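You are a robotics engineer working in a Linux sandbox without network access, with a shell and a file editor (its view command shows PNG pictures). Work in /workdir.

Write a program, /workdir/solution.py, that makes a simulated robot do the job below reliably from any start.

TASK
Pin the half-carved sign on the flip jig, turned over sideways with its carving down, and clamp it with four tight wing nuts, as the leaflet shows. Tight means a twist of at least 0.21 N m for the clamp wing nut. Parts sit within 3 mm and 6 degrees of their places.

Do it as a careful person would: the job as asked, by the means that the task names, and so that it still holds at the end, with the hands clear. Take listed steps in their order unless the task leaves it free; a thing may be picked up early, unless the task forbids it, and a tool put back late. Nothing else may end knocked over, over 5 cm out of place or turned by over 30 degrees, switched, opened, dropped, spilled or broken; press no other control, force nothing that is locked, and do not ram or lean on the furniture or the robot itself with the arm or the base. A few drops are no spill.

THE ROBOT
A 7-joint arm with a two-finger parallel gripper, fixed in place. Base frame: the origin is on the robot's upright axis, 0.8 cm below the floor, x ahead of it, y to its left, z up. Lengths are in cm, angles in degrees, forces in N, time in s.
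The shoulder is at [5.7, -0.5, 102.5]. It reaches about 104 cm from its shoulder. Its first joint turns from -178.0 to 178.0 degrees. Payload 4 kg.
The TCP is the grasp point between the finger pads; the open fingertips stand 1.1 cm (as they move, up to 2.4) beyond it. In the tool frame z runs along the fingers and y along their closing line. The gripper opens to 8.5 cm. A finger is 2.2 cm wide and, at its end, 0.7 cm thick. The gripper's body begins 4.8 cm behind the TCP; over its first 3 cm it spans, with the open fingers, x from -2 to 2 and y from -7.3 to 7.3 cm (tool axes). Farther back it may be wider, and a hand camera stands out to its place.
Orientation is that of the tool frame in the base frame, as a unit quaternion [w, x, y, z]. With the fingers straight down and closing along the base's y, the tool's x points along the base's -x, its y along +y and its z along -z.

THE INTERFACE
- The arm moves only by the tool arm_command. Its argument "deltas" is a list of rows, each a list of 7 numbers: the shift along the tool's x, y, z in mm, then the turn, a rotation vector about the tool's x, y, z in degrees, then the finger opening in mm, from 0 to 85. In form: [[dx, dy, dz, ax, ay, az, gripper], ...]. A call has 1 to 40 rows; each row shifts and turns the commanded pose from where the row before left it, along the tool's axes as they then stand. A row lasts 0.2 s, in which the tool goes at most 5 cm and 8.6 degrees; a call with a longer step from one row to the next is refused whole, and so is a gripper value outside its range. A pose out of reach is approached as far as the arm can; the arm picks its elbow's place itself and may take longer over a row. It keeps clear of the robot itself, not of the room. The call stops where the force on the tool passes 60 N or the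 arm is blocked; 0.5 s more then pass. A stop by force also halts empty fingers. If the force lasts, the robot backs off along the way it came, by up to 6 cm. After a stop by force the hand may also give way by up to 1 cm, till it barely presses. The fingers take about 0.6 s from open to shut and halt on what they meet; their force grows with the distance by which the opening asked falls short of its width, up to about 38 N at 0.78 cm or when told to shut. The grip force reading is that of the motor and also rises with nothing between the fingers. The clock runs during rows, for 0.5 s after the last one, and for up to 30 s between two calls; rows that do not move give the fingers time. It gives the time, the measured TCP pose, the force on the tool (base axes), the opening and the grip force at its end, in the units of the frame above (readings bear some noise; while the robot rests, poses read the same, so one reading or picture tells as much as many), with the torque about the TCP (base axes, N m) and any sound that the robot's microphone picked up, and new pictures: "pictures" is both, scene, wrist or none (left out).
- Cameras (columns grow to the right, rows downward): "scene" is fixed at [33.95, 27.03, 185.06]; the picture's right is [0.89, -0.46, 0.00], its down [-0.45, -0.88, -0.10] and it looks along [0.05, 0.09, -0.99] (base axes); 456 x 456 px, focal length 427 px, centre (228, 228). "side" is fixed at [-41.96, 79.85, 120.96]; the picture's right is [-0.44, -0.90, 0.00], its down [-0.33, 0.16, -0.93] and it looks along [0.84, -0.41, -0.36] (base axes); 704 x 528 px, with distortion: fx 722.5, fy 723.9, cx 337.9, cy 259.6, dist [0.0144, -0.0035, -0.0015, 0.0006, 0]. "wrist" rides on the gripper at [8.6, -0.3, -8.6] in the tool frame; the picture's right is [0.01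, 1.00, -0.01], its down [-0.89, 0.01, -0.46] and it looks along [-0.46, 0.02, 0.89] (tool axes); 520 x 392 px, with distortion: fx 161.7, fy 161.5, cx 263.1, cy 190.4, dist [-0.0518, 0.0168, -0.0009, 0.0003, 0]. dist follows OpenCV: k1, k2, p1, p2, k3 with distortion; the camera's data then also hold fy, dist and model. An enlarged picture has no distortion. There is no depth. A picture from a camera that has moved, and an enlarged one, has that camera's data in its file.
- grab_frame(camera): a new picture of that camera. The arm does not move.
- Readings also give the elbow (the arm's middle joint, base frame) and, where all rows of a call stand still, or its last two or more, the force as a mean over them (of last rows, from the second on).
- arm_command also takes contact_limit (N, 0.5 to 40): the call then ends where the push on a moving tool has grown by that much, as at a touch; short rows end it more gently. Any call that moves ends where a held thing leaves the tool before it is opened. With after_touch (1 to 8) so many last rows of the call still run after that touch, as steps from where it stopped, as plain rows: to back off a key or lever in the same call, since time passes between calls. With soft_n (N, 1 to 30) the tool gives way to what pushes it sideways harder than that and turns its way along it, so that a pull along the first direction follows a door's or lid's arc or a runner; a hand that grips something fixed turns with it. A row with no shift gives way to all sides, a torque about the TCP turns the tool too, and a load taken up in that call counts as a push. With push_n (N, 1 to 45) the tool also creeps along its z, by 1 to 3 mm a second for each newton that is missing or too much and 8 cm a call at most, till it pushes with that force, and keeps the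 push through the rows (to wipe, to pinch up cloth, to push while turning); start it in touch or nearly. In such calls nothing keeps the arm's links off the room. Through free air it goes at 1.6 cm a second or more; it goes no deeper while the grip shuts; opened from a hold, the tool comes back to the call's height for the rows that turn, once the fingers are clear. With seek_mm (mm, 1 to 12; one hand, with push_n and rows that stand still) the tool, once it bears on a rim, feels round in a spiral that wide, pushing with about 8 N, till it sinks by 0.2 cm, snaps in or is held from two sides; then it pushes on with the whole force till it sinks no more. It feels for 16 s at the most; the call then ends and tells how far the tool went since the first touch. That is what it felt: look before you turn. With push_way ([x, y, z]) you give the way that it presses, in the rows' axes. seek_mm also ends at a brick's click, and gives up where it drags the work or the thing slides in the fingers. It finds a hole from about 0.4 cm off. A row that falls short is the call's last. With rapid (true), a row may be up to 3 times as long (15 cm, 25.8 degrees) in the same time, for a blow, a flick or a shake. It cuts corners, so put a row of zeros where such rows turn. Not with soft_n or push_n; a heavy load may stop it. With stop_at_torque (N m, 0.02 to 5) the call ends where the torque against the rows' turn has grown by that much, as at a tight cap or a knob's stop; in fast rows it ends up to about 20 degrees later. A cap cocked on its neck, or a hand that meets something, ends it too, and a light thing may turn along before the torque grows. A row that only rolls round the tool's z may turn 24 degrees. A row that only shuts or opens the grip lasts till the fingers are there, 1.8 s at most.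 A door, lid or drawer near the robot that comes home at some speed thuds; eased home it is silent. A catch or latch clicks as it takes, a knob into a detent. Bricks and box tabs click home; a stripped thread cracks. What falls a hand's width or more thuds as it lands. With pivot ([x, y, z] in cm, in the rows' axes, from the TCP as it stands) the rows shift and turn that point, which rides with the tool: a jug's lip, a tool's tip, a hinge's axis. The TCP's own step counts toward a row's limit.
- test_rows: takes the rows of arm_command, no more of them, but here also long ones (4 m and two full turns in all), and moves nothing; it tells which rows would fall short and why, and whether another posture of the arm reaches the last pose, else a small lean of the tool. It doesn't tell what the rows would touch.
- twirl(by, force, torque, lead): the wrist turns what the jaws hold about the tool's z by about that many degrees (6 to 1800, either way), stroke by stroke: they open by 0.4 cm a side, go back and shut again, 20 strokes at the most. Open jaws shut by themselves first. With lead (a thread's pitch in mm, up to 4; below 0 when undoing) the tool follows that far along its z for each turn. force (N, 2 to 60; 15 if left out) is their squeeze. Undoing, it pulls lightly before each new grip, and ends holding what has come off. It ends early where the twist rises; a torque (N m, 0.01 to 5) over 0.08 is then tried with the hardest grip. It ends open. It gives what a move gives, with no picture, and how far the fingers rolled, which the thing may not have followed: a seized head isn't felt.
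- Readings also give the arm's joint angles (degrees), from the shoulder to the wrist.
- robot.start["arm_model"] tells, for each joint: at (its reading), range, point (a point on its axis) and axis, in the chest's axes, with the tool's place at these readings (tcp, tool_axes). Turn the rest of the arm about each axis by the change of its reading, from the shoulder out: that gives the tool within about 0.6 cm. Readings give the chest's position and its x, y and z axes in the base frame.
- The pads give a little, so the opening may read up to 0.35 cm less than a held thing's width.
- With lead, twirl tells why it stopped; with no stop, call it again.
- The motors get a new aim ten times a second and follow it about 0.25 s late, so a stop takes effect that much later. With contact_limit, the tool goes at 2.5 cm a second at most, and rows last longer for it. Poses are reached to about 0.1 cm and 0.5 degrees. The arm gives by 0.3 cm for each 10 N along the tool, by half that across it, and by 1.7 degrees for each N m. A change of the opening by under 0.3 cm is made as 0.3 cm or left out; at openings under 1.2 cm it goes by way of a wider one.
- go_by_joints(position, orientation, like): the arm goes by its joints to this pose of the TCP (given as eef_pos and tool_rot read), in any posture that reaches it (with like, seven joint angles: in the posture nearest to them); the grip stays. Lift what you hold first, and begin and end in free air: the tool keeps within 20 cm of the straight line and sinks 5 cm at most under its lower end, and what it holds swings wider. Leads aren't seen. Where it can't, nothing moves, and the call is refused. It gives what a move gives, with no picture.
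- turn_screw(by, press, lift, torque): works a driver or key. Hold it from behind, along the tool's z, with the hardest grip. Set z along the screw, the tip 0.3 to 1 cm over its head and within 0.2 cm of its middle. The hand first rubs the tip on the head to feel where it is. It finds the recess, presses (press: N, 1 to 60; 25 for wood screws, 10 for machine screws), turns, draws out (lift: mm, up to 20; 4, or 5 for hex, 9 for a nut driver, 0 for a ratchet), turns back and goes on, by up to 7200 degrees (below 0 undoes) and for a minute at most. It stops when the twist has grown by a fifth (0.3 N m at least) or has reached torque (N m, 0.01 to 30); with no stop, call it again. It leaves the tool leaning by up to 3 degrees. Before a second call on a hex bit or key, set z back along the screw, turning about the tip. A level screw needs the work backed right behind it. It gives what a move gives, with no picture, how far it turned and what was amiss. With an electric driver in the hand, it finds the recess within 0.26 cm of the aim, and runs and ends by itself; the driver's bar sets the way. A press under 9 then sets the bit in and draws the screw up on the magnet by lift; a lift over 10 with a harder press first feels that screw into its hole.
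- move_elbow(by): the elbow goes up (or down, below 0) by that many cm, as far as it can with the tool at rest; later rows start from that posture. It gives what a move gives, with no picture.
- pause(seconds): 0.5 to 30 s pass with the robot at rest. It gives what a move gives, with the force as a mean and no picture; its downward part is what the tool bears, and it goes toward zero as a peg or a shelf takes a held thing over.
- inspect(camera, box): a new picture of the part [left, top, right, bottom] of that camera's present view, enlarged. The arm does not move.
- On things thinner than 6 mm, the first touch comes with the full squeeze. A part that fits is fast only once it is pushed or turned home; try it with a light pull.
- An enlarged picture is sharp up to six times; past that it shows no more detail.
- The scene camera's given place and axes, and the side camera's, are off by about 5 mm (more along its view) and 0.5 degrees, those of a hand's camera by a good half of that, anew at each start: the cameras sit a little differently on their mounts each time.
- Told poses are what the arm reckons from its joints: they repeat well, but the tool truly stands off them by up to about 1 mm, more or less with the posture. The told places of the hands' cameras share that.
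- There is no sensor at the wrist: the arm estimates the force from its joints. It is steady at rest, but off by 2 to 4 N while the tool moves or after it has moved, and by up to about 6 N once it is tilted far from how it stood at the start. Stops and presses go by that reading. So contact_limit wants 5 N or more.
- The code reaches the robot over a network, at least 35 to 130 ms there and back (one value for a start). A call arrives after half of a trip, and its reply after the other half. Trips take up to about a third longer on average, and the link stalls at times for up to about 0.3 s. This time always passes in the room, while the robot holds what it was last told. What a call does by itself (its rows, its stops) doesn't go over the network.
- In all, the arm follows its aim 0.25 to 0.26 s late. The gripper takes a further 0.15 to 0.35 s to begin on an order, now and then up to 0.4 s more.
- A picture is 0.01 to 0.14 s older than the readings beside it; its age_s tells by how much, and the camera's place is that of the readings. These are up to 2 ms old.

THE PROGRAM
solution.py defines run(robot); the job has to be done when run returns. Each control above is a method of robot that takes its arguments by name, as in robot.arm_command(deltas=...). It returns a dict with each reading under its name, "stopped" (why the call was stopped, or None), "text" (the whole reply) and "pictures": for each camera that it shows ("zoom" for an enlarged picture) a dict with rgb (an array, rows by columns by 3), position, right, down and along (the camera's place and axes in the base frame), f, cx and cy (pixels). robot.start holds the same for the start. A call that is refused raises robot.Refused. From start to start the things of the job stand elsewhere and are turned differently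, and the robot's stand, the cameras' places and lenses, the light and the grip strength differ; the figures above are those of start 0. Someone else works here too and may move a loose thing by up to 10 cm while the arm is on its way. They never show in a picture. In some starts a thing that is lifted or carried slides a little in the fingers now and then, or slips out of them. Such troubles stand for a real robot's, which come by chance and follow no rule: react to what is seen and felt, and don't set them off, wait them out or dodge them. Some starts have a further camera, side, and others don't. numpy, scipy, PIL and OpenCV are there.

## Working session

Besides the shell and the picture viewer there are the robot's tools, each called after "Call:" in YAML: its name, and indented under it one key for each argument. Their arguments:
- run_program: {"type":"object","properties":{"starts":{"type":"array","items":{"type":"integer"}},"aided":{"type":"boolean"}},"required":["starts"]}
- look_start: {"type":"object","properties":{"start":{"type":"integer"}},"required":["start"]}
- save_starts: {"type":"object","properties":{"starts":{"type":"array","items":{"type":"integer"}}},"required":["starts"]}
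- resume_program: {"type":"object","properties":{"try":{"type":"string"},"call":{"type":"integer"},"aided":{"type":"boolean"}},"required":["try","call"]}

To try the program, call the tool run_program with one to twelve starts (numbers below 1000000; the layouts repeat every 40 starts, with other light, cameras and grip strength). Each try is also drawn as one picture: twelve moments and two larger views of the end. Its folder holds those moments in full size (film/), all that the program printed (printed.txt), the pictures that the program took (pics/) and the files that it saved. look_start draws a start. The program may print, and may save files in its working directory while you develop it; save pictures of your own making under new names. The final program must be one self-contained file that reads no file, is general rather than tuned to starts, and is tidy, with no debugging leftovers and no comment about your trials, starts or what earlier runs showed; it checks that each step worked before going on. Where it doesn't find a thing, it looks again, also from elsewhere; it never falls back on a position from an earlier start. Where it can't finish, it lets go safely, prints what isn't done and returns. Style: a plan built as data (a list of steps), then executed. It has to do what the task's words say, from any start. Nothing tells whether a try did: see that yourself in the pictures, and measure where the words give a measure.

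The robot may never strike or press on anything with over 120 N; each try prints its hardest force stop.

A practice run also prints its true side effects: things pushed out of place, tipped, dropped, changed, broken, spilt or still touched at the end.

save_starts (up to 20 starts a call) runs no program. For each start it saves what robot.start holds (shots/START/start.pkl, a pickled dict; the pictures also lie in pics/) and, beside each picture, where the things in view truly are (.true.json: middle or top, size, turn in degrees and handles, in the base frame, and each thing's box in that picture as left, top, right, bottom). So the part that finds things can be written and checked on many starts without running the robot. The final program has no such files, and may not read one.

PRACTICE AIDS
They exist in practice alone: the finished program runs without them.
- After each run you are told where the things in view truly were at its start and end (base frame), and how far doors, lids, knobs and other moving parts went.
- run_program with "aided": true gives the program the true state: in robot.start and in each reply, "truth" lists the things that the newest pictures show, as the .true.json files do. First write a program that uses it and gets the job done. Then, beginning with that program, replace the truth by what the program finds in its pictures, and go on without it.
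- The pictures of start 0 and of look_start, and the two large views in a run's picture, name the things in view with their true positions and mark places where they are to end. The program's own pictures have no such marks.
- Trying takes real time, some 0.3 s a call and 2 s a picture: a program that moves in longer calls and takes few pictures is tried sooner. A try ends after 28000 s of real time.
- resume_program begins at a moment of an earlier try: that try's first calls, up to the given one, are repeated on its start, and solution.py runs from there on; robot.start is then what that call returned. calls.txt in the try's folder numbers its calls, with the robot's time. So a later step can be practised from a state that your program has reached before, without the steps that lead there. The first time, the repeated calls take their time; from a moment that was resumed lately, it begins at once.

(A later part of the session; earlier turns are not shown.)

```bash
cd /workdir && cat src/60_parts.py src/65_pins.py
```

```text
# ---------------------------------------------------------------- handling small parts

Hold = namedtuple("Hold", "closing point depth spare width penalty")
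Hold.__doc__ = """A way to hold a part: the closing line, the point between the pads, how far the fingertips
pass that point, how much of that depth can be spared, the width, and how much worse than the best it is."""

GRIP_WIDTHS = {PIN: (0.3, 0.9), CLAMP: (1.6, 7.0), NUT: (0.8, 3.2), SIGN: (0.6, 1.5)}


def cheapest(options, price):
    """The best of the options, which are (known cost, item) pairs, as such a pair.
    price(item) gives an item's further cost and its final form, or None if it won't do."""
    best = np.inf, None
    for cost, item in sorted(options, key=lambda option: option[0]):
        if cost >= best[0]:
            break
        priced = price(item)
        if priced and cost + priced[0] < best[0]:
            best = cost + priced[0], priced[1]
    return best


def hand_at(pose, opening):
    return Thing(hand_shape(round(opening, 1)), pose)


def effort(bench, pose, opening, need, wish, but=None):
    """How awkward and cramped a pose is for the arm; None if it has less clearance than it needs."""
    posture = bench.arm.posture(pose)
    if posture is None:
        return None
    room = bench.clearance(hand_at(pose, opening), but, wish)
    return posture[1] + 3 * (wish - room) / wish if room >= need else None


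def go(bench, goal):
    """Go to a pose over the things on the bench, and round the leaflet."""
    arm, height = bench.arm, bench.safe_height

    def free(a, b):
        steps = int(max(norm(b[:3, 3] - a[:3, 3]) / 2, norm(turn_vector(a, b)) / 15)) + 2
        return all(bench.clearance(hand_at(between(a, b, k / steps), arm.opening)) > 1 for k in range(1, steps))

    if not bench.held and arm.miss(goal) < 12 and arm.can_slide_to(goal) and free(arm.pose, goal):
        return arm.move(goal)
    arm.rise(height)
    above = arm.raised(goal, height)
    if not free(arm.pose, above):
        for pose in (arm.pose, above):
            line = (pose[:3, 3] - arm.shoulder) * (1, 1, 0)
            arm.swing_to(shift(-max(norm(line) - 55, 0) * unit(line) + 3 * Z) @ pose)
    arm.travel(goal, height)


def view_from(bench, point, sides, margin, out=0.0, but=None):
    """A close picture of a point by the hand camera, from about one of these sides."""
    arm = bench.arm

    def price(option):
        side, up = option
        pose = arm.leaned(hand_down(point + up * Z + out * toward(side), side), point, 0.5)
        cost = effort(bench, pose, arm.asked_opening, 1.0, 1.5)
        return cost is not None and (cost + norm(turn_vector(arm.pose, pose)) / 180, pose)

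    _, pose = cheapest([(abs(off) / 15 + up / 4, (side + off, up))
                        for side, off, up in product(sides, (0, 25, -25, 50, -50, 90, -90), (7.5, 11, 15))], price)
    if pose is None:
        raise Trouble("there is no room for a close look")
    go(bench, pose)
    return arm.look(arm.wrist, point, margin, bench.things(but))


def toe_known(clamp, views):
    """The clamp with its long toe where the views show it; None if they don't tell."""
    points, tangents = CLAMP.points, CLAMP.tangents
    steps = (points[:, 2] < CLAMP_STEP - 0.02) & (np.abs(tangents[:, 1]) < 0.5)
    ways = [fit(clamp.at(clamp.pose @ turn(Z, yaw)), views, slack(0.1, 0.1, 1, 1), 0.08) for yaw in (0, 180)]
    first, second = (rate(way, views, steps) for way in ways)
    return ways[int(second > first)] if abs(first - second) > 0.1 else None


def examine(bench, part):
    """Measure a loose part in close pictures from two sides."""
    bench.arm.grip(max(bench.arm.asked_opening, 7.0 if part.shape is CLAMP else 4.0))
    lengthwise = heading(part.pose[:3, 1])
    views = [view_from(bench, part.middle, (side, side + 180), part.radius + 1, out, part)
             for side, out in ((lengthwise + 90, 4), (lengthwise, 0))]
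    found = fit_around(part, views, slack(0.5, 0.5, 4, 6), 0.6)
    if not plain(found) and part.shape is not PIN:
        found = best_of(filter(None, [found, bench.recognise(views[::-1], part.middle, [part.shape], 2)]))
    if min(rate(found, [view]) for view in views) < SURE[part.shape] - 0.12 or found.score < SURE[part.shape]:
        raise Trouble("a part is not where it was seen")
    if part.shape is CLAMP:
        found = toe_known(found, views) or toe_known(found, [
            view_from(bench, found.middle, [heading(found.middle - views[0].eye)], part.radius, 6, part), *views])
        if not found:
            raise Trouble("the pictures don't show which toe of a clamp is the long one")
    bench.loose[bench.loose.index(part)] = found
    return found


def holds(part):
    """The ways in which a loose part can be held."""
    x, y, z = part.pose[:3, :3].T
    size, hinge = part.scale, unit(np.cross(z, Z))
    level_lines = [toward(angle) for angle in range(0, 180, 15)]
    if part.shape is PIN and part.tilt < 30:
        return [Hold(line, part.to_base(2.9 * Z), 1.15 * size, 0.8, 0.6 * size, 0) for line in level_lines]
    if part.shape is PIN:
        return [Hold(hinge, part.to_base(2.9 * Z), 0.6, 1.0, 0.6 * size, 0)]
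    if part.shape is CLAMP:
        return [Hold(x, part.to_base(1.2 * Z), 0.85, 0.8, 2 * CLAMP_HALF_WIDTH * size, 0),
                Hold(y, part.to_base(1.6 * Z), 1.0, 0.8, 2 * CLAMP_HALF_LENGTH * size, 4),
                Hold(z, part.to_base(1.0 * Z), 0.8, 1.0, CLAMP_HEIGHT * size, 8)]
    if part.tilt < 12:
        return [Hold(x, part.to_base(0.95 * Z), 0.7, 0.3, 2 * NUT_WING * size, 0),
                Hold(y, part.to_base(0.95 * Z), 0.45, 0.1, 1.3 * size, 4)]
    return [Hold(line, part.to_base(0.45 * Z), 0.8, 0.7, 2 * NUT_WING * size, 12 * abs(line @ z))
            for line in (hinge, *level_lines)]


def plan_grasp(bench, part):
    """The cost of the best grasp of a loose part, and its tool pose and opening."""
    def pose_for(hold, side, lean):
        across = side * hold.closing
        along = apply(turn(across, lean), unit(across * across[2] - Z))
        return frame(np.column_stack([np.cross(across, along), across, along]),
                     hold.point + (hold.depth - fingertip(hold.width)) * along)

    def price(option):
        hold, pose, gap = option
        opening = min(hold.width + gap, 8.5)
        if bench.arm.posture(pose) is None:
            return None
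        for lift in np.linspace(0, hold.spare, 5):
            lifted = shift(lift * Z) @ pose
            if bench.clearance(hand_at(lifted, hold.width), part, 0.2) < 0.12:
                continue
            cost = effort(bench, lifted, opening, 0.12, 0.3, part)
            if cost is not None and all(bench.clearance(hand_at(lifted @ shift(-back * Z), opening)) > 0.1
                                        for back in (0.7, 1.5, 3)):
                return cost + lift / hold.spare, (lifted, opening)
        return None

    options = []
    for hold, side, lean, gap in product(holds(part), (1, -1), range(-60, 61, 5), (1.3, 0.7)):
        if abs(hold.closing[2]) < 0.75:
            pose = pose_for(hold, side, lean)
            askew = angle_between(pose[:3, 2], -part.pose[:3, 2])
            options.append((hold.penalty + askew / 10 + min(askew, 5) / 3 + 1.3 - gap, (hold, pose, gap)))
    return cheapest(options, price)


def check_grip(bench, shape):
    least, most = GRIP_WIDTHS[shape]
    if not least < bench.arm.opening / bench.scale < most:
        bench.held = None
        raise Trouble("the hand doesn't hold the part")


def pick(bench, part):
    """Take up a loose part."""
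    arm = bench.arm
    part = examine(bench, part)
    _, grasp = plan_grasp(bench, part)
    if grasp is None:
        raise Trouble("there is no room to grasp a part")
    pose, opening = grasp
    arm.grip(opening)
    go(bench, pose @ shift(-3.5 * Z))
    if rate(fit(part, [view := arm.look(arm.wrist, part.corners, 0.5, bench.things(part))], slack(0.1, 0.05), 0.15),
            [view]) < 0.3:
        raise Trouble("a part is no longer where it was measured")
    for back in (0.8, 0):
        if arm.feel(pose @ shift(-back * Z)) and arm.miss(pose) > 0.3:
            raise Trouble("the fingers met something on their way to a part")
    arm.grip(0)
    check_grip(bench, part.shape)
    held = part.at(inv(arm.pose) @ part.pose)
    bench.held = held.at(shift(-held.middle[1] * Y) @ held.pose)
    bench.loose.remove(part)
    arm.step(arm.raised(arm.pose, arm.pose[2, 3] + 2.5), stride=0.6)
    check_grip(bench, part.shape)


def lay_down(bench):
    """Set the held part down on a free place of the clamp board, as nearly upright as it can be."""
    arm, held, board = bench.arm, bench.held, bench.board
    others = [part.middle for part in bench.loose] + [bench.jig.origin]
    options = []
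    for x, y in product(range(-6, 7, 3), range(-9, 10, 3)):
        spot = board.to_base((x, y, 0))
        cost = (max(0, 8 - min(norm(spot - other) for other in others)) + max(0, norm(spot - arm.shoulder) - 70)
                + max(abs(x), abs(y) - 3) / 4)
        options.append((cost, spot))
    spots = sorted(options, key=lambda option: option[0])[:8]

    def price(option):
        spot, attitude = option
        part = held.at(attitude @ held.pose)
        pose = shift([*(spot - part.middle)[:2], spot[2] - part.corners[:, 2].min()]) @ attitude
        drop = max(0, spot[2] + 0.1 - hand_at(pose, arm.opening).corners[:, 2].min())
        pose = shift(drop * Z) @ pose
        cost = effort(bench, shift(0.4 * Z) @ pose, arm.opening + 1.2, 0.4, 0.5) if drop < 0.6 else None
        if cost is None or bench.clearance(held.at(shift(0.8 * Z) @ pose @ held.pose)) < 0.7:
            return None
        return cost + 3 * drop, pose

    attitudes = [(abs(lean), hand_down(np.zeros(3), side) @ turn(Y, lean))
                 for side, lean in product(range(0, 360, 20), range(-65, 66, 5))]
    wanted = 90 if held.shape is PIN else 0
    _, pose = cheapest([(cost + abs(held.at(attitude @ held.pose).tilt - wanted) / 5 + lean / 30, (spot, attitude))
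                        for (cost, spot), (lean, attitude) in product(spots, attitudes)], price)
    if pose is None:
        raise Trouble("there is no room to lay a part down")
    go(bench, shift(2 * Z) @ pose)
    check_grip(bench, held.shape)
    arm.feel(shift(-0.05 * Z) @ pose, stride=0.25)
    bench.loose.append(held.at(arm.pose @ held.pose))
    let_go(bench)


def let_go(bench, gap=1.2):
    arm = bench.arm
    arm.grip(arm.opening + gap)
    bench.held = None
    arm.step(arm.drawn_in(arm.pose @ shift(-3.5 * Z)), stride=1.0)


def fetch(bench, shape, seats):
    """Take up a part so that it can be brought to one of these poses, regrasping it if need be.
    Give the tool pose that brings it there."""
    arm = bench.arm

    def price(seat):
        pose = seat @ inv(bench.held.pose)
        leaned = arm.leaned(pose, seat[:3, 3])
        lean = angle_between(pose[:3, 2], leaned[:3, 2])
        cost = effort(bench, leaned, arm.opening + 1.2, 0.1, 0.2) if lean < 6.5 else None
        return cost is not None and (cost + lean, leaned)

    for _ in range(5):
        parts = [part for part in bench.loose if part.shape is shape] or bench.search("a part", bench.find_loose, shape)
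        costs = [plan_grasp(bench, part)[0] for part in parts]
        if min(costs) == np.inf:
            parts = [other for other in bench.loose if any(norm(other.middle - part.middle) < 7 for part in parts)]
            costs = [plan_grasp(bench, part)[0] for part in parts]
        pick(bench, parts[np.argmin(costs)])
        if bench.held.shape is shape and 180 - bench.held.tilt < {PIN: 60, CLAMP: 30, NUT: 3.5}[shape]:
            _, pose = cheapest([(0, seat) for seat in seats], price)
            if pose is not None:
                return pose
        lay_down(bench)
    raise Trouble("a part could not be got into a good grip")


def look_at_held(bench, room=None):
    """Measure how the held part lies in the fingers."""
    arm, held = bench.arm, bench.held
    check_grip(bench, held.shape)
    part = held.at(arm.pose @ held.pose)
    view = arm.look(arm.wrist, part.corners, 0.6)
    found = fit(part, [view], slack(0.03, 0.03, 0.5, 1) if room is None else room, 0.15)
    if found.score < SURE[held.shape]:
        free = slack((0.4, 0.05), 0.4, (2, 10), 3, axes=arm.pose)
        slid = [arm.pose @ shift((x, 0, z)) @ turn(Y, angle, held.middle) @ held.pose
                for x, z, angle in product((0, -0.4, 0.4), (0, -0.3, 0.4), (0, -15, 15))]
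        found = best_of([found] + [fit(held.at(pose), [view], free, 0.25) for pose in slid])
        if found.score < SURE[held.shape] - 0.15:
            raise Trouble("the part doesn't lie in the fingers as it should")
    bench.held = found.at(inv(arm.pose) @ found.pose)
    bench.held.score = found.score


def look_at_jig(bench, point):
    """The jig as the hand camera shows it round a point."""
    arm = bench.arm
    held = [bench.held.at(arm.pose @ bench.held.pose)] if bench.held else []
    view = arm.look(arm.wrist, point + 2 * arm.pose[:3, 0], 7, bench.things(bench.jig) + held)
    jig = fit_around(bench.jig, [view], slack(0.3, 0.06, 0.03, 1), 0.6)
    if jig.score < SURE[JIG] - 0.15:
        raise Trouble("the jig is not where it was")
    bench.move_jig(jig)
    return jig


def line_up(bench, mouth, yaw=None):
    """Bring the held part by sight to just over a point of the jig. Give the tool pose with the part there."""
    arm = bench.arm
    look_at_held(bench)
    jig = look_at_jig(bench, bench.jig.to_base(mouth))
    part = arm.pose @ bench.held.pose
    attitude = swing(part[:3, 2], Z) @ part if yaw is None else jig.pose @ turn(Z, yaw)
    pose = arm.leaned(frame(attitude[:3, :3], jig.to_base(mouth)) @ inv(bench.held.pose), jig.to_base(mouth))
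    arm.step(shift(0.7 * Z) @ pose, 0.5, 3.0)
    arm.settle(shift(0.25 * Z) @ pose, [bench.held.origin])
    return pose


# ---------------------------------------------------------------- pins

def press_home(bench, top, most):
    """Press with the shut fingertips on what stands up to most cm over a point.
    Tell how far it still stands over that point."""
    arm = bench.arm
    arm.grip(0)

    def price(side):
        pose = arm.leaned(hand_down(top + fingertip(0) * Z, side), top, 0.5)
        cost = effort(bench, shift(0.5 * Z) @ pose, 0, 0.2, 0.3)
        return cost is not None and (cost + norm(turn_vector(arm.pose, pose)) / 90, pose)

    _, pose = cheapest([(0, side) for side in range(0, 360, 15)], price)
    if pose is None:
        raise Trouble("there is no room to press a part home")
    go(bench, shift((most + 0.4) * Z) @ pose)
    if not arm.feel(shift(-0.8 * Z) @ pose, stride=0.25):
        raise Trouble("the fingertips don't feel the part")
    proud = arm.press_down_to(pose[2, 3] + 0.08) + 0.08
    arm.step(arm.raised(arm.aim, arm.aim[2, 3] + 3))
    return proud


def insert_pin(bench, hole):
    arm, mouth = bench.arm, (*hole, 0)
    seats = [bench.jig.place(mouth) @ turn(Z, yaw) for yaw in range(0, 360, 15)]
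    go(bench, shift(2 * Z) @ fetch(bench, PIN, seats))
    for seek in ({}, {"seek_mm": 2}, {"seek_mm": 3}):
        pose = line_up(bench, mouth)
        arm.command([[0] * 6] * 10, push_n=14, **seek)
        if arm.pose[2, 3] < pose[2, 3] - 0.12:
            break
        arm.move(shift(2 * Z) @ pose)
    else:
        raise Trouble("a pin doesn't find its hole")
    arm.press_down_to(pose[2, 3] - PIN_DEPTH * bench.scale + 0.05)
    let_go(bench)
    bench.fitted[PIN, hole] = Thing(PIN, bench.jig.place((*hole, -PIN_DEPTH)), bench.scale)


def fit_pin(bench, hole):
    """Put a pin into a hole of the jig and press it home."""
    if (PIN, hole) not in bench.fitted:
        insert_pin(bench, hole)
    proud = press_home(bench, bench.fitted[PIN, hole].to_base(PIN_LENGTH * Z), PIN_DEPTH)
    if abs(proud) > 0.22:
        raise Trouble("a pin isn't home in its hole")
    return proud
```

```bash
cd /workdir && cat src/70_sign.py exp/devbase.py exp/t_sign.py exp/t_spin.py
```

```text
# ---------------------------------------------------------------- the sign

def sign_seat(jig):
    return jig.place(SIGN_HALF[2] * Z) @ turn(Y, 180)


def sign_grasps(scale):
    """Tool poses, in the sign's frame, that hold a corner by its faces where it will overhang the jig's riser."""
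    grasps = []
    for x, y, up, slant in product((1, -1), (1, -1), (1, -1), (45, 35, 55, 65, 25, 75)):
        inward = -toward(90 - slant) * (x, y, 0)
        edge = RISER_HALF_WIDTH * scale + 0.35 + PAD_HALF_WIDTH * abs(inward[1])
        tcp = np.array([x * edge, y * 5.2 * scale, 0]) - fingertip(1.2) * inward
        grasps.append((abs(slant - 47) / 15, frame(np.column_stack([np.cross(up * Z, inward), up * Z, inward]), tcp)))
    return grasps


def level_approach(bench, pose):
    """The cost of sliding the level hand onto or off the sign at this pose, with the pose and
    opening for it; the hand is lifted as far as its knuckles need. None if there is no room."""
    arm = bench.arm
    postures = (arm.posture(arm.raised(pose @ shift(-3.5 * Z), height)) for height in (0, bench.safe_height + 5))
    if not all(posture and posture[0][4] > 0 for posture in postures):
        return None
    for lift in (0, 0.3, 0.6, 0.9, 1.2, 1.5):
        lifted, opening = shift(lift * Z) @ pose, 2 * (SIGN_HALF[2] * bench.scale + lift + 0.45)
        cost = effort(bench, lifted, opening, 0.25, 0.3, bench.sign)
        if cost is not None and bench.clearance(hand_at(lifted @ shift(-3.5 * Z), opening), bench.sign, 0.3) > 0.25:
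            return cost + lift, (lifted, opening)
    return None


def plan_sign(bench):
    """How to take the sign from its battens: the grasp and, if that grasp won't do for the jig,
    by how much to turn the sign on the battens so that a better one can follow."""
    sign, grasps = bench.sign, sign_grasps(bench.scale)

    @lru_cache(maxsize=None)
    def at_stand(k, angle):
        found = level_approach(bench, turn(Z, angle, sign.origin) @ sign.pose @ grasps[k][1])
        return found[0] if found else np.inf

    at_jig = {k: cost + 2 * found[0] for k, (cost, grasp) in enumerate(grasps)
              if (found := level_approach(bench, sign_seat(bench.jig) @ grasp))}
    if not at_jig:
        raise Trouble("there is no room to bring the sign to the jig")
    direct = min(at_jig, key=lambda k: at_jig[k] + at_stand(k, 0))
    if at_stand(direct, 0) < np.inf:
        return grasps[direct][1], None
    angles = range(-170, 181, 10)
    then = {angle: min(cost + at_stand(k, angle) for k, cost in at_jig.items()) for angle in angles}
    then = {angle: min(then[angle], *(10 + then[other] + abs(wrap(angle - other)) / 5 for other in angles))
            for angle in angles}
    _, best = cheapest([(cost + at_stand(k, 0) + then[angle] + abs(angle) / 90, (k, angle))
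                        for (k, (cost, _)), angle in product(enumerate(grasps), angles)],
                       lambda option: (at_stand(*option), option))
    if best is None:
        raise Trouble("there is no room to take hold of the sign")
    return grasps[best[0]][1], best[1]


def sign_views(bench, points, screens=()):
    return [bench.arm.look(camera, points, 1.5, screens) for camera in (bench.arm.scene, bench.arm.wrist)]


def measure_sign(bench):
    """Measure the sign on its battens with both cameras."""
    views = sign_views(bench, bench.sign.corners)
    guesses = [bench.sign.at(frame(bench.sign.pose[:3, :3], views[0].at_height(bench.sign.origin, bench.level + height)))
               for height in (5.9, 6.35, 6.8)]
    sign = best_of(fit_around(guess, views, slack(0.5, 0.5, 0.1, 3), 0.8) for guess in guesses)
    if sign.score < SURE[SIGN] - 0.1:
        bench.sign = None
        raise Trouble("the sign is not where it was seen")
    bench.lay_sign(sign)


def approach_sign(bench):
    """Bring the level hand before the corner by which the sign is to be taken."""
    for height in (7, 0.5):
        grasp, angle = plan_sign(bench)
        pose, opening = level_approach(bench, bench.sign.pose @ grasp)[1]
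        bench.arm.grip(opening)
        go(bench, shift(height * Z) @ pose @ shift(-3.5 * Z))
        if height > 1:
            measure_sign(bench)
    return pose, angle


def take_sign(bench):
    """Lift the sign off its battens; give the angle by which it has to be turned there, if any."""
    arm = bench.arm
    pose, angle = approach_sign(bench)
    if arm.feel(pose @ shift(-3.5 * Z), stride=0.2) or arm.feel(pose) and arm.miss(pose) > 0.4:
        arm.step(arm.aim @ shift(-3.5 * Z))
        raise Trouble("the hand met something on its way to the sign")
    arm.grip(1.5, rows=int(arm.opening / 0.6))
    arm.grip(0)
    check_grip(bench, SIGN)
    held = inv(arm.pose) @ bench.sign.pose
    bench.held, bench.sign = bench.sign.at(shift(-held[1, 3] * Y) @ held), None
    arm.move(shift(4 * Z) @ arm.aim, stride=0.8)
    return angle


def look_at_sign(bench):
    """Measure how the sign lies in the fingers, and where the jig stands, with both cameras."""
    arm, jig = bench.arm, bench.jig.at(bench.jig.pose)
    check_grip(bench, SIGN)
    sign = bench.held.at(arm.pose @ bench.held.pose)
    over_jig = norm((sign.origin - jig.origin)[:2]) < 8
    views = sign_views(bench, np.vstack([sign.corners, jig.corners]) if over_jig else sign.corners)
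    views[1].camera = own = Camera("wrist", arm.wrist.lens, slack(0.15, 0.15, 0.3, 0.3))
    own.fix = arm.wrist.fix
    room, pads = slack(0.5, 0.2, 1, 3), apply(arm.pose, 1.4 * Z)
    found = fit(sign, views, room, 0.35)
    if not plain(found):
        found = best_of([found] + [fit_around(sign.at(turn(Z, angle, pads) @ sign.pose), views, room, 0.8)
                                   for angle in range(-24, 25, 4)])
    if over_jig:
        jig_views = [copy(view) for view in views]
        for view in jig_views:
            view.screens = [*view.screens, found]
        jig = fit_around(jig, jig_views[:1], slack(0.3, 0, 0, 1), 0.6)
        adjust([(found, view) for view in views] + [(jig, view) for view in jig_views],
               {found: room, jig: slack(0.3, 0, 0, 1), own: own.doubt}, 0.2)
        DEBUG('jig', [rate(jig, [v]) for v in jig_views], jig.origin - bench.jig.origin)
        if rate(jig, jig_views) < SURE[JIG] - 0.2:
            raise Trouble("the jig is not where it was")
        bench.move_jig(jig)
    else:
        adjust([(found, view) for view in views], {found: room, own: own.doubt}, 0.2)
    DEBUG('sign', [rate(found, [v]) for v in views], 'moved', (found.origin - sign.origin) @ arm.pose[:3, :3], turn_vector(sign.pose, found.pose), 'cam', own.fix[:3, 3] - arm.wrist.fix[:3, 3], turn_vector(arm.wrist.fix, own.fix))
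    if rate(found, views) < SURE[SIGN] - 0.15:
        raise Trouble("the sign doesn't lie in the fingers as it should")
    bench.held = found.at(inv(arm.pose) @ found.pose)


def carry_sign(bench, goal, height):
    """Carry the sign, by way of a height, to where the tool has this pose; roll it over on the way if need be."""
    arm = bench.arm
    if arm.pose[2, 1] * goal[2, 1] < 0:
        sweep = np.abs(bench.held.corners[:, 0]).max()
        arm.move(arm.raised(arm.aim, bench.level + 8 + sweep), stride=2)
        way = np.sign(arm.joints[6])
        arm.command([[0, 0, 0, 0, 0, way * angle] for angle in [2, 4] + [6] * 28 + [4, 2]])
        check_grip(bench, SIGN)
    for pose in (arm.raised(arm.aim, height), arm.raised(goal, height), goal):
        if not arm.is_at(pose):
            arm.move(pose, stride=2, turning=5)
    check_grip(bench, SIGN)


def release_sign(bench, opening):
    arm = bench.arm
    arm.grip(opening, rows=int(opening / 0.7))
    bench.held = None
    arm.step(arm.aim @ shift(-3.5 * Z), stride=0.6)
    arm.rise(bench.safe_height)


def rest_sign(bench, angle):
    """Lay the sign back on its battens, turned by about this angle."""
    arm = bench.arm

    def lying(angle):
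        pose = turn(Z, angle) @ arm.pose @ bench.held.pose
        return frame((swing(pose[:3, 2], Z * np.sign(pose[2, 2])) @ pose)[:3, :3], bench.rest)

    def price(angle):
        pose = lying(angle) @ inv(bench.held.pose)
        found = level_approach(bench, pose)
        return found and (0.1 * found[0], (lying(angle), *found[1]))

    _, best = cheapest([(abs(off), angle + off) for off in range(-90, 91, 5)], price)
    if best is None:
        raise Trouble("there is no room to lay the sign down")
    place, pose, opening = best
    near = norm((apply(arm.pose, bench.held.origin) - bench.rest)[:2]) < 5
    if near:
        arm.move(shift(4 * Z) @ turn(Z, -angle / 2, bench.rest) @ pose, stride=2, turning=5)
    carry_sign(bench, shift(1.5 * Z) @ pose, pose[2, 3] + 4 if near else bench.safe_height)
    arm.feel(pose, stride=0.25)
    bench.sign = bench.held.at(place)
    release_sign(bench, opening)


def thread_sign(bench):
    """Lower the held sign onto the pins and let go of it."""
    arm, size = bench.arm, bench.scale
    pin_tops = (PIN_LENGTH - PIN_DEPTH) * size
    carry_sign(bench, shift((pin_tops + 1.5) * Z) @ sign_seat(bench.jig) @ inv(bench.held.pose), bench.safe_height)
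    for height in (0.8, 0.3, 0.25):
        look_at_sign(bench)
        pose = sign_seat(bench.jig) @ inv(bench.held.pose)
        DEBUG('togo', apply(pose, bench.held.to_base([(*h, 0) for h in HOLES])) - apply(arm.pose, bench.held.to_base([(*h, 0) for h in HOLES])))
        arm.settle(shift((pin_tops + height) * Z) @ pose, bench.held.to_base([(*hole, 0) for hole in HOLES]))
    return pose


import time, pickle, os, sys
SPY=[]
def DEBUG(*a): SPY[0].note("#",*[np.round(x,2) if isinstance(x,(list,float,np.ndarray)) else x for x in a])
np.set_printoptions(precision=3, suppress=True, linewidth=200)
class Spy:
    def __init__(s,robot):
        SPY.append(s); s.r=robot; s.start=robot.start; s.Refused=robot.Refused; s.n=0; s.t0=time.time(); s.truth=robot.start.get('truth'); s.log=open('log.txt','w'); s.last=robot.start
        s.start=dict(robot.start); s.start['pictures']=dict(s.start.get('pictures',{}))
        for c in ('scene','wrist'):
            if c not in s.start['pictures']: s.start['pictures'][c]=robot.grab_frame(camera=c)['pictures'][c]; s.n+=1
        s.rec=open('rec.pkl','wb'); s.save('start',{},s.start)
    def save(s,name,kw,r):
        if isinstance(r,dict):
            r=dict(r); r['pictures']={c:{**p,'rgb':cv2.imencode('.jpg',p['rgb'],[cv2.IMWRITE_JPEG_QUALITY,97,cv2.IMWRITE_JPEG_SAMPLING_FACTOR,cv2.IMWRITE_JPEG_SAMPLING_FACTOR_444])[1]} for c,p in r.get('pictures',{}).items()}
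        pickle.dump((s.n,name,kw,r),s.rec); s.rec.flush()
    def note(s,*a):
        print(f'[{s.n}]',*a,file=s.log,flush=True)
    def tag(s,*a): s.save('tag',{},a)
    def __getattr__(s,name):
        def call(**kw):
            s.n+=1
            try: r=getattr(s.r,name)(**kw)
            except s.Refused as e:
                s.note('REFUSED',name,e); s.save(name,kw,str(e)); raise
            if r.get('truth'): s.truth=r['truth']
            s.save(name,kw,r)
            if 'eef_pos' in r:
                s.last=r
                o={k:v for k,v in kw.items() if k not in('deltas','position','orientation','like')}
                x={k:v for k,v in r.items() if k not in('text','truth','pictures','chest position','chest axes','elbow','tool_rot','stopped','clock','eef_pos','ft_force','ft_torque','width','finger_force','joint angles','mean force') and not k.startswith(('joints allow','stopped'))}
                s.note('   .',name[:3],len(kw.get('deltas',())),o or '',f"t={r['clock']}/{time.time()-s.t0:.0f}",r['eef_pos'],'F',r['ft_force'],'M',r['ft_torque'],'w',r['width'],'q',[round(q) for q in r['joint angles']],(r['stopped'] or '')[:70],x or '')
            return r
        return call
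    def alltruth(s):
        out=[]
        for c in s.start['pictures']:
            for th in s.grab_frame(camera=c)['truth']:
                if not any(o['name']==th['name'] and o['centre']==th['centre'] for o in out): out.append(th)
        return out
NAMES={JIG:'flip jig',SIGN:'half-carved sign',BOARD:'clamp board',CLAMP:'toe clamp',NUT:'clamp wing nut',PIN:'dowel pin',LEAFLET:'leaflet'}
def versus(t,T):
    c=[x for x in T or () if x['name']==NAMES.get(t.shape)]
    s=f"{NAMES.get(t.shape,'?').split()[-1]} sc={t.score:.2f} tilt={t.tilt:.1f}"
    if c:
        x=min(c,key=lambda x:norm(t.middle-x['centre'])); s+=f"/{x['tilt']} ERR {(t.middle-x['centre']).round(2)} {wrap(heading(t.pose[:3,0])-x['yaw']):.0f}"
    else: s+=f" m={t.middle.round(2)} yaw={heading(t.pose[:3,0]):.1f}"
    return s
SHAPES=dict(JIG=JIG,SIGN=SIGN,BOARD=BOARD,CLAMP=CLAMP,NUT=NUT,PIN=PIN,LEAFLET=LEAFLET)
def dump(x):
    if isinstance(x,Shape): return ('S',next((k for k,v in SHAPES.items() if v is x),None) or [s.tolist() for s in x.solids])
    if isinstance(x,Thing): return ('T',dump(x.shape),x.pose.tolist(),float(x.scale),float(x.score))
    if isinstance(x,np.ndarray): return ('A',x.tolist())
    if isinstance(x,dict): return ('D',[(dump(k),dump(v)) for k,v in x.items()])
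    if isinstance(x,(list,tuple,set)): return (type(x).__name__,[dump(v) for v in x])
    return ('V',x.item() if isinstance(x,np.generic) else x)
def load(x):
    k=x[0]
    if k=='S': return SHAPES[x[1]] if isinstance(x[1],str) else Shape(x[1],step=2.0)
    if k=='T': t=Thing(load(x[1]),np.array(x[2]),x[3]); t.score=x[4]; return t
    if k=='A': return np.array(x[1])
    if k=='D': return {load(a):load(b) for a,b in x[1]}
    if k=='V': return x[1]
    return dict(list=list,tuple=tuple,set=set)[k](load(v) for v in x[1])
def checkpoint(b,name=''):
    a=b.arm; SPY[0].tag('state',dump(({k:v for k,v in vars(b).items() if k!='arm'},a.scene.fix,a.wrist.fix,a.asked_opening))); SPY[0].note('# STATE',name)
def restore(b,st):
    a=b.arm; d,a.scene.fix,a.wrist.fix,a.asked_opening=load(st); vars(b).update(d)
def report(b,*shapes):
    r=SPY[0]
    if r.truth is None: return
    for t in r.grab_frame(camera='scene')['truth']:
        if t['name'] in [NAMES[s] for s in shapes]: r.note('# TRUE',t['name'].split()[-1],t['centre'],t['yaw'],t['tilt'],'in jig',(b.jig.to_own(np.array(t['centre']))*b.scale).round(2))
def run(robot):
    r=Spy(robot); a=Arm(r); b=Bench(a)
    survey(b); checkpoint(b,'survey')
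    for hole in HOLES:
        DEBUG('proud',fit_pin(b,hole)); checkpoint(b,'pin')
    report(b,PIN,JIG)
    for k in range(3):
        ang=take_sign(b); look_at_sign(b); report(b,SIGN); DEBUG(versus(b.held.at(a.pose@b.held.pose),r.truth)); checkpoint(b,'taken')
        if ang is None: break
        rest_sign(b,ang); report(b,SIGN)
    pose=thread_sign(b); report(b,SIGN); checkpoint(b,'over')
    t=a.feel(shift(1.3*Z)@pose,8,.12); DEBUG('touch',t,a.pose[:3,3]-pose[:3,3],a.force); report(b,SIGN,JIG); look_at_sign(b)
def run(robot):
    r=Spy(robot); a=Arm(r); b=Bench(a)
    survey(b); checkpoint(b,'survey')
    def rep(w):
        T=r.grab_frame(camera='wrist')['truth']; r.note('#',w,[(t['name'][:6],t['centre'],t['yaw']) for t in T if t['name'] in('half-carved sign','batten board')],a.force,a.torque)
    c=b.sign.to_base(.6*Z); az=heading(c-a.shoulder); a.grip(8.5)
    for F,ang in ((6,80),(12,-80),(20,80)):
        for lean in range(0,45,5):
            mid=hand_down(c,az)@turn(Y,lean)@shift(-fingertip(8.5)*Z)
            if all(a.posture(shift(10*Z)@turn(Z,x,c)@mid) for x in (-45,45)): break
        p=turn(Z,-ang/2,c)@mid
        go(b,shift(2*Z)@p); rep('before')
        a.feel(shift(-Z)@p,6,.25); a.press(F)
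        way=(-a.pose[2,:3]).tolist(); e=inv(p)@turn(Z,ang/20,c)@p
        a.command([[*e[:3,3],*turn_vector(np.eye(4),e)]]*20,push_n=F,push_way=way); rep(f'after F={F} {ang} lean={lean}')
        a.move(shift(3*Z)@a.pose)
```

```bash
cd /workdir && cat tools/lab.py tools/ed.py tools/mont.py tools/rec.py build.py; cat /tmp/t3.py; grep -h "#\|held" runs/019_start0/log.txt runs/019_start19/log.txt | cut -c1-260 | tail -30
```

```text
import sys,os,time; sys.path[:0]=['/workdir','/workdir/tools']
import glob
exec(''.join(open(f).read() for f in sorted(glob.glob('/workdir/src/*.py'))))
from rec import records,dec,shots,start as rstart,truths
from mont import mont
np.set_printoptions(precision=3, suppress=True, linewidth=200)
class Fake:
    def __init__(s,st): s.start=st
class Lab:
    def __init__(s,name):
        s.R=records(name); s.S=shots(s.R); s.arm=Arm(Fake(rstart(s.R))); T=truths(s.R); s.T=T[0] if T else None
        for sh in s.S:
            sh['view']=View(getattr(s.arm,sh['cam']),sh['pic'],[Thing((hand_shape if sh['cam']=='scene' else fingers_shape)(round(sh['opening'],1)),sh['pose'])]); sh['view'].rgb=sh['pic']['rgb']
    def g(s,n): return [t for t in s.T if t['name']==n]
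    def views(s,tag,cam=None): return [sh['view'] for sh in s.S if sh['tag']==tag and cam in (None,sh['cam'])]
    @property
    def scale(s): return s.g('flip jig')[0]['size'][1]/28
    def jig(s):
        J=s.g('flip jig')[0]; return Thing(JIG,standing([*J['centre'][:2],J['foot_top_z'][0]+JIG_HEIGHT*s.scale],J['yaw']),s.scale)
def draw(view,things,k=2,col=(0,255,0),crop=None):
    im=cv2.resize(view.rgb[:,:,::-1],None,fx=k,fy=k,interpolation=cv2.INTER_CUBIC)
    for t in things:
        ch=view.visible(t)
        for p in view.project(t.edges(ch)[0]): cv2.circle(im,tuple(np.round(((p+.5)*k-.5)*16).astype(int)),14,col,-1,cv2.LINE_AA,4)
    if crop:
        c=((view.project(things[0].middle)+.5)*k).astype(int); im=cv2.getRectSubPix(im,(crop,crop),tuple(map(float,c)))
    return im
def desc(t): return f"o={t.origin} yaw={heading(t.pose[:3,0]):.1f} tilt={t.tilt:.1f} s={t.scale:.3f} sc={t.score:.2f}"
def fixd(c): return f"{c.fix[:3,3]} {Rotation.from_matrix(c.fix[:3,:3]).as_rotvec(degrees=True)}"
def calib(L):
    j=L.jig(); V=L.views('jigw'); w=L.arm.wrist
    P=L.views('pads')[0]; sh=[s for s in L.S if s['tag']=='pads'][0]; P.screens=[]
    pads=Thing(pads_shape(6.025),sh['pose']); res=[]
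    for a,b in product((-.4,0,.4),repeat=2):
        w.fix=shift((a,b,0)); adjust([(pads,P)],{w:w.doubt},.25); res.append((rate(pads,[P]),w.fix))
    w.fix=max(res,key=lambda r:r[0])[1]
    for k in range(3): adjust([(j,v) for v in V]+[(pads,P)],{j:slack(1,1,0.1,2,.0001),w:w.doubt},.4 if k<2 else .2)
    W=L.views('jig'); js=best_of([fit(j.at(shift((a,b,0))@j.pose),W,slack(1,1,1,2),.6) for a,b in product((-1,0,1),repeat=2)])
    L.arm.scene.fix=inv(W[0].told)@j.pose@inv(js.pose)@W[0].told
    L.J=j; return j
def guess(L,t):
    sh={'toe clamp':CLAMP,'clamp wing nut':NUT,'dowel pin':PIN}[t['name']]
    th=Thing(sh,standing(np.zeros(3),t['yaw']),L.scale); th.pose=shift(t['centre']-th.middle)@th.pose; return th
_d=open('/workdir/exp/devbase.py').read(); exec(_d[_d.index('NAMES='):])
class Replay:
    """moves are replayed in order; inspects take the nearest recorded box before the next move"""
    class Refused(Exception): pass
    def __init__(s,name):
        s.R=[r for r in records(name)]; s.T=(truths(s.R) or [None])[0]; s.R=[r for r in s.R if r[1] not in('tag','grab_frame')]; s.start=rstart(s.R); s.i=1; s.n=0
    def inspect(s,camera,box):
        j=s.i; c=[]
        while j<len(s.R) and s.R[j][1] in('inspect','test_rows'):
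            if s.R[j][2].get('camera')==camera: c.append(s.R[j])
            j+=1
        r=min(c,key=lambda r:np.abs(np.array(r[2]['box'])-box).sum()); s.n=r[0]
        return {'pictures':{'zoom':dec(r[3]['pictures']['zoom'])}}
    def __getattr__(s,name):
        def call(**kw):
            while s.R[s.i][1]!=name: s.i+=1
            r=s.R[s.i]; s.i+=1; s.n=r[0]
            if isinstance(r[3],str): raise s.Refused(r[3])
            return r[3]
        return call
_vi=View.__init__
def _vinit(s,c,p,*a): _vi(s,c,p,*a); s.rgb=p['rgb']
View.__init__=_vinit
def DEBUG(*a): print('#',*a)
def truebench(st):
    import pickle
    from truth import truth
    T=truth(st); T2=truth(st+40 if st<40 else st-40); g=lambda n:[t for t in T if t['name']==n] or [t for t in T2 if t['name']==n]
    b=Bench(Arm(Fake(pickle.load(open(f'/workdir/shots/{st}/start.pkl','rb')))))
    J=g('flip jig')[0]; s=b.scale=J['size'][1]/28; b.level=J['foot_top_z'][0]
    b.jig=Thing(JIG,standing([*J['centre'][:2],b.level+JIG_HEIGHT*s],J['yaw']),s)
    def mk(sh,t,sc=s,dy=0):
        th=Thing(sh,standing(np.zeros(3),t['yaw']+dy),sc); th.pose=shift(t['centre']-th.middle)@th.pose; return th
    b.board=mk(BOARD,g('clamp board')[0]) if g('clamp board') else None; b.lay_sign(mk(SIGN,g('half-carved sign')[0]))
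    if g('leaflet'): b.leaflet=mk(LEAFLET,g('leaflet')[0],1)
    b.loose=[mk(CLAMP,t,s,180) for t in g('toe clamp')]+[mk(NUT,t) for t in g('clamp wing nut')]
    return b
def sub(p,*pairs):
    p='/workdir/'+p; s=open(p).read()
    for a,b in zip(pairs[::2],pairs[1::2]):
        assert s.count(a)==1,(s.count(a),a); s=s.replace(a,b)
    open(p,'w').write(s)
def between(p,a,b,new):
    p='/workdir/'+p; s=open(p).read(); assert s.count(a)==1,(s.count(a),a); i=s.index(a); j=s.index(b,i+len(a)) if b else len(s)
    open(p,'w').write(s[:i]+new+s[j:])
import sys, cv2, numpy as np
def mont(files, out, cols=3, h=None, label=True):
    ims=[cv2.imread(f) if isinstance(f,str) else f for f in files]
    if h: ims=[cv2.resize(i,(int(i.shape[1]*h/i.shape[0]),h),interpolation=cv2.INTER_AREA if h<i.shape[0] else cv2.INTER_CUBIC) for i in ims]
    H=max(i.shape[0] for i in ims); W=max(i.shape[1] for i in ims)
    rows=(len(ims)+cols-1)//cols
    M=np.zeros((rows*H,cols*W,3),np.uint8)
    for k,i in enumerate(ims):
        i=i.copy()
        if label and isinstance(files[k],str):
            p=files[k].split('/'); cv2.putText(i,(p[-3] if len(p)>2 else '')+' '+p[-1][:-4],(4,14),0,0.45,(0,255,0),1)
        M[k//cols*H:k//cols*H+i.shape[0],k%cols*W:k%cols*W+i.shape[1]]=i
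    cv2.imwrite(out,M)
if __name__=='__main__':
    out=sys.argv[1]; cols=int(sys.argv[2]); h=int(sys.argv[3]) or None
    mont(sys.argv[4:],out,cols,h)
import pickle,cv2,numpy as np
def records(path):
    if not path.endswith('.pkl'): path=f'/workdir/runs/{path}/rec.pkl'
    out=[]
    with open(path,'rb') as f:
        while True:
            try: out.append(pickle.load(f))
            except (EOFError,pickle.UnpicklingError): break
    return out
def dec(p):
    p=dict(p)
    if p['rgb'].ndim<3: p['rgb']=cv2.imdecode(p['rgb'],1)
    return p
def shots(R):
    out=[]
    for i,(n,name,kw,r) in enumerate(R):
        if name=='tag' and r[0]=='shot':
            out.append(dict(n=n,tag=r[1],cam=r[2],pose=r[3],opening=r[4],pic=dec(R[i-1][3]['pictures']['zoom'])))
    return out
def start(R):
    s=dict(R[0][3]); s['pictures']={c:dec(p) for c,p in s['pictures'].items()}; return s
def truths(R): return [r[1] for n,name,kw,r in R if name=='tag' and r[0]=='truth']
import glob,sys
sys.path.append('/workdir/tools')
src=''.join(open(f).read() for f in sorted(glob.glob('/workdir/src/*.py')))
open('/workdir/core.py','w').write(src)
extra=''
for f in sys.argv[1:]:
    if ':' in f:
        from rec import records
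        run,n=f.split(':'); extra+='STATE='+repr([r[3][1] for r in records(run) if r[1]=='tag' and r[3][0]=='state' and r[0]<=int(n)][-1])+'\n'
    else: extra+=open(f).read()+'\n'
open('/workdir/solution.py','w').write(src.rstrip('\n')+'\n'+('\n\n'+extra if extra else ''))
exec(open('/workdir/tools/lab.py').read())
def post(self,pose,m=3):
    line = self.to_wrist(pose); length = norm(line)
    if length > self.stretch + 0.01 or norm(line[:2]) < 20: return None
    side = unit(np.cross(Z, line))
    along = (self.upper ** 2 - self.fore ** 2 + length ** 2) / (2 * length)
    out = np.sqrt(self.upper ** 2 - along ** 2) * np.cross(unit(line), side)
    L=self.limits.copy(); L[0,1]=111
    for swivel in sorted(range(-70,71,5),key=abs):
        elbow = along * unit(line) + apply(turn(line, swivel), out)
        upper, fore = unit(elbow), unit(line - elbow)
        if fore[2]>-.25: continue
        hinge = unit(np.cross(upper, fore))
        first = self.ball_angles(np.column_stack([np.cross(hinge, upper), hinge, upper]))[0]
        forearm = np.column_stack([np.cross(hinge, fore), hinge, fore])
        last = self.ball_angles(forearm.T @ pose[:3, :3] * (-1, -1, 1))[0]
        joints = np.array([*first, angle_between(upper, fore), *last]) * (1, 1, -1, 1, -1, 1, -1)
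        room = np.minimum(joints - L[:, 0], L[:, 1] - joints)[[0,1,2,3,5]].min()
        if room > m: return joints,swivel
Arm.posture=post
def blocker(b,pose,w,but):
    body=hand_at(pose,w); pts=body.to_base(np.vstack([body.shape.points,body.shape.corners]))
    if pts[:,2].min()-b.level<.25: return 'T'
    d={t:min(t.distance(pts).min(),body.distance(t.corners).min()) for t in b.things() if t not in but}
    t=min(d,key=d.get)
    return '' if d[t]>.25 else 'S' if t is b.stand else 'J' if t is b.jig else 'B' if t is b.board else 'x'
for st in range(20):
    b=truebench(st); G=sign_grasps(b.scale); a=b.arm; az=heading(b.sign.origin-b.arm.shoulder); o=f'{st:2d} az{az:3.0f} r{norm((b.sign.origin-a.shoulder)[:2]):3.0f} '
    for pitch in (0,10,20,30):
      for phi in range(70,-140,-10):
        res=[]
        for up in (0,6):
            p=b.sign.pose@G[up][1]; p=turn(Z,az+phi-heading(p[:3,2]),b.sign.origin)@p
            p=shift((1.2 if pitch==0 else .3)*Z)@turn(np.cross(Z,p[:3,2]),pitch,apply(p,1.4*Z))@p
            ok=all(a.posture(q) for q in (p,p@shift(-2.7*Z),shift(10*Z)@p@shift(-2.7*Z),shift(14*Z)@p))
            res.append('.' if not ok else blocker(b,p,4,(b.sign,b.stand)) or '#')
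        o+='#' if '#' in res else res[0]
      o+=' '
    o+='| '
    for c in range(8):
        s=''
        for k in (4,1,0,2,3,5):
            p=shift((2.6*b.scale-.8)*Z)@sign_seat(b.jig)@G[c*6+k][1]
            ok=all(a.posture(q) for q in (p,p@shift(-2.7*Z),shift(8*Z)@p@shift(-2.7*Z)))
            s+='.' if not ok else blocker(b,p,2,(b.sign,)) or '#'
        if set(s)-set('.'): o+=s+' '
    print(o)
[29] # STATE survey
[34] # before [('half-c', [27.2, 75.4, 81.0], -62.0), ('batten', [27.5, 73.8, 77.6], -44.0)] [-1.1 -1.3  1.7] [-0.09  0.04  0.12]
[38] # after F=6 80 lean=25 [('half-c', [27.6, 74.4, 81.0], -16.0), ('batten', [27.5, 73.8, 77.6], -44.0)] [-1.2  0.9  7.5] [-0.38  0.35 -0.04]
[42] # before [('half-c', [27.6, 74.4, 81.0], -16.0), ('batten', [27.5, 73.8, 77.6], -44.0)] [-0.1 -2.  -0.6] [0.17 0.3  0.13]
[46] # after F=12 -80 lean=25 [('half-c', [26.3, 75.0, 81.0], -72.0), ('batten', [27.5, 73.8, 77.6], -44.0)] [ 1.7 -1.  11.2] [0.03 0.07 0.23]
[47]    . arm 2  t=76.2/65 [26.61, 75.33, 84.59] F [-1.5, -0.1, -0.5] M [-0.02, -0.13, -0.13] w 8.53 q [82, 65, 2, 39, 19, 60, -54] stopped in row 2: the held thing left the tool; the commanded pose is  
[30] # STATE survey
[35] # before [('half-c', [4.8, 55.2, 80.4], 71.0), ('batten', [5.6, 56.5, 76.7], -45.0)] [-0.8 -0.4  0.2] [ 0.04 -0.18  0.14]
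[39] # after F=6 80 lean=0 [('half-c', [5.0, 55.1, 80.4], 89.0), ('batten', [5.6, 56.5, 76.7], -45.0)] [-0.2  0.4  6.1] [-0.17  0.18 -0.16]
[43] # before [('half-c', [5.0, 55.1, 80.4], 89.0), ('batten', [5.6, 56.5, 76.7], -45.0)] [ 0.7 -1.  -0.7] [0.02 0.18 0.04]
[47] # after F=12 -80 lean=0 [('half-c', [4.9, 55.2, 80.4], 27.0), ('batten', [5.6, 56.5, 76.7], -45.0)] [ 1.8  0.7 10.7] [-0.19 -0.23  0.21]
[51] # before [('half-c', [4.9, 55.2, 80.4], 27.0), ('batten', [5.6, 56.5, 76.7], -45.0)] [ 0.4 -0.2 -0.4] [0.06 0.01 0.05]
[55] # after F=20 80 lean=0 [('half-c', [4.8, 55.6, 80.4], 63.0), ('batten', [5.6, 56.5, 76.7], -45.0)] [-0.6  1.3  8.6] [-0.24 -0.16 -0.03]
[56]    . arm 2  t=88.1/77 [4.91, 55.16, 82.88] F [-0.1, 0.4, -2.6] M [-0.1, -0.15, -0.09] w 8.56 q [78, 48, -24, 80, 21, 57, 25] stopped in row 2: the held thing left the tool; the commanded pose is  
```

View /workdir/start0/pics/000_side.png

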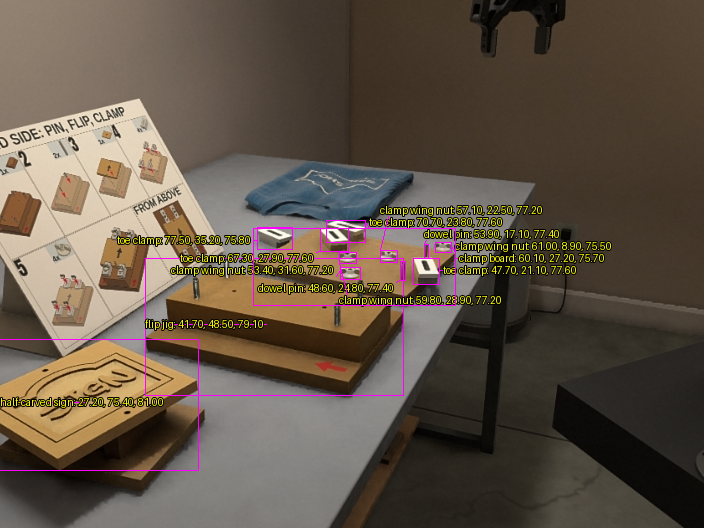

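```bash
cd /workdir && time python3 /tmp/t3.py | cut -c1-150; grep -h "push_way" runs/019_start*/log.txt | sed 's/push_way.*}//' | cut -c1-220
```

```text
 0 az 74 r 78 .JJJJJ########....... .JJJJJ########....... .#############....... .#############....... | J####. J####. .xxxx# .###xx 
 1 az 75 r 59 JJJJJ......#......... JJJJJ.....#####...... JJJJJ.....######..... JJJJ#....#######..... | J##### J###SS .##### .##### 
 2 az 74 r 59 JJJJJ.....####....... JJJJ#.....#####...... JJJJ#.....######..... JJJJ#....#######..... | JSSSSS JSSSSS .##### .##### 
 3 az 60 r 76 .JJJJJ########....... .JJJJJ########....... .JJJJ#########....... .JJJ##########....... | J##### J##### J#BBBx J#BBBx 
 4 az 73 r 68 JJJJJJ#.#######...... JJJJJJ..#######...... J######.#######...... ###############...... | J##### J####S .##### .##### 
 5 az 83 r 60 JJJJJ................ JJJJJ.....##......... ###J#.....#####...... #####....#######..... | J####S J##SSS ..#### ..#### 
 6 az 76 r 67 JJJJJJ#.######....... JJJJJJ..#######...... JJJJ##..#######...... JJJJ###########...... | J####S J#SSSS J##### J##### 
 7 az 54 r 70 JJJJJJ#########...... JJJJJ##########...... JJJ############...... JJJ############...... | .##### .##### Jxx##x J###xx 
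 8 az 81 r 64 JJJJJJ............... JJJJJJ...#####....... JJJJJJ...######...... JJJJJJ..#######...... | ...### ...### .....x .....# J###S. J###S. 
 9 az 90 r 68 JJJJJJJ#............. JJJJJJJ.#####........ JJJJJJ#.######....... JJJJJ#########....... | J###.. J###.. .##### .##### 
10 az 88 r 55 JJJJ#................ JJJJ#................ #####.....###........ #####.....#####...... | J###SS J##SSS J###xx J##### 
11 az 78 r 56 JJJJJ................ JJJJJ.....###........ JJJJJ.....#####...... JJJJJ.....######..... | ..#### ..#### .....x .....x J##### J###SS 
12 az 68 r 60 JJJJJ....######...... JJJJJ.....######..... JJJ##.....######..... JJ###....#######..... | .##### .##### J#xxxx J#xxxx 
13 az 72 r 62 JJJJJJ...######...... JJJJJ....#######..... JJJJJ....#######..... JJJJJ#...#######..... | J##### J##### .##BBB .##BBB 
14 az 67 r 58 JJx##.....#####...... JJJ##.....######..... J####.....######..... J####.....######..... | xx#### J##### J####. SS###. 
15 az 72 r 61 JJJJJ....#####....... JJJJJ....#######..... JJJJ#....#######..... JJJ###...#######..... | JBBBBB JBBBBB J##SSS J##SSS 
16 az 75 r 52 JJJJJ................ JJJJ.......##........ #JJJ......######..... #JJJJ.....#######.... | ...### ...### ....xx ....x# JSSSSS SSSSSS 
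17 az 74 r 55 JJJJJ................ JJJJJ.....####....... ###J#.....######..... #####.....#######.... | J###SS JSSSSS ..##xx ..#### 
18 az 81 r 68 JJJJJJ#.#####........ JJJJJ##.######....... #######.#######...... ###############...... | J##### J##### .##BBB .##BBB 
19 az 91 r 55 JJJJJ................ JJJJJ................ JJJJJ................ JJJJJ.....####....... | ..###B ..###B .....x .....x JSSS.. JSSS.. 
[37]    . arm 20 {'push_n': 6, ' t=63.0/49 [27.35, 75.12, 83.02] F [-1.2, 0.9, 7.5] M [-0.38, 0.35, -0.04] w 8.55 q [56, 70, -40, 40, 23, 58, 39]  
[45]    . arm 20 {'push_n': 12, ' t=75.1/63 [26.81, 75.64, 82.94] F [1.7, -1.0, 11.2] M [0.03, 0.07, 0.23] w 8.64 q [82, 66, 2, 40, 20, 57, -55]  
[38]    . arm 20 {'push_n': 6, ' t=58.8/47 [8.67, 55.77, 81.34] F [-2.4, 0.2, 5.4] M [-0.19, -0.25, 0.02] w 8.56 q [75, 49, -23, 80, 21, 55, 25]  
[46]    . arm 20 {'push_n': 12, ' t=71.1/61 [8.76, 55.89, 81.11] F [-0.1, -0.4, 9.1] M [-0.08, -0.09, 0.29] w 8.77 q [86, 47, -2, 80, 2, 52, -41]  
[38]    . arm 20 {'push_n': 6, ' t=62.2/49 [4.77, 55.35, 82.04] F [-0.2, 0.4, 6.1] M [-0.17, 0.18, -0.16] w 8.56 q [79, 48, -22, 81, 20, 55, 25]  
[46]    . arm 20 {'push_n': 12, ' t=74.7/62 [4.98, 55.46, 81.96] F [1.8, 0.7, 10.7] M [-0.19, -0.23, 0.21] w 8.59 q [90, 46, -2, 81, 2, 52, -41]  
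[54]    . arm 20 {'push_n': 20, ' t=87.2/76 [4.87, 55.39, 80.58] F [-0.6, 1.3, 8.6] M [-0.24, -0.16, -0.03] w 8.8 q [79, 50, -22, 81, 22, 53, 24]  
[37]    . arm 20 {'push_n': 6, ' t=61.9/50 [13.38, 59.76, 81.6] F [-1.6, 0.9, 5.5] M [-0.01, -0.01, -0.08] w 8.55 q [73, 54, -20, 68, 18, 61, 28]  
[45]    . arm 20 {'push_n': 12, ' t=74.2/65 [13.48, 59.88, 81.32] F [0.3, 0.2, 11.0] M [-0.15, -0.16, 0.08] w 8.68 q [82, 52, -1, 69, 1, 59, -40]  
[38]    . arm 20 {'push_n': 6, ' t=56.6/46 [20.0, 50.53, 81.63] F [1.0, -1.3, 5.5] M [0.24, 0.16, -0.06] w 8.51 q [62, 46, -22, 87, 20, 51, 24]  
[45]    . arm 20 {'push_n': 12, ' t=67.9/60 [20.11, 50.75, 81.42] F [1.3, -0.9, 9.4] M [-0.02, -0.24, 0.28] w 8.65 q [74, 43, -1, 88, 1, 49, -41]  
real	0m12.837s
user	0m12.959s
sys	0m0.040s
```

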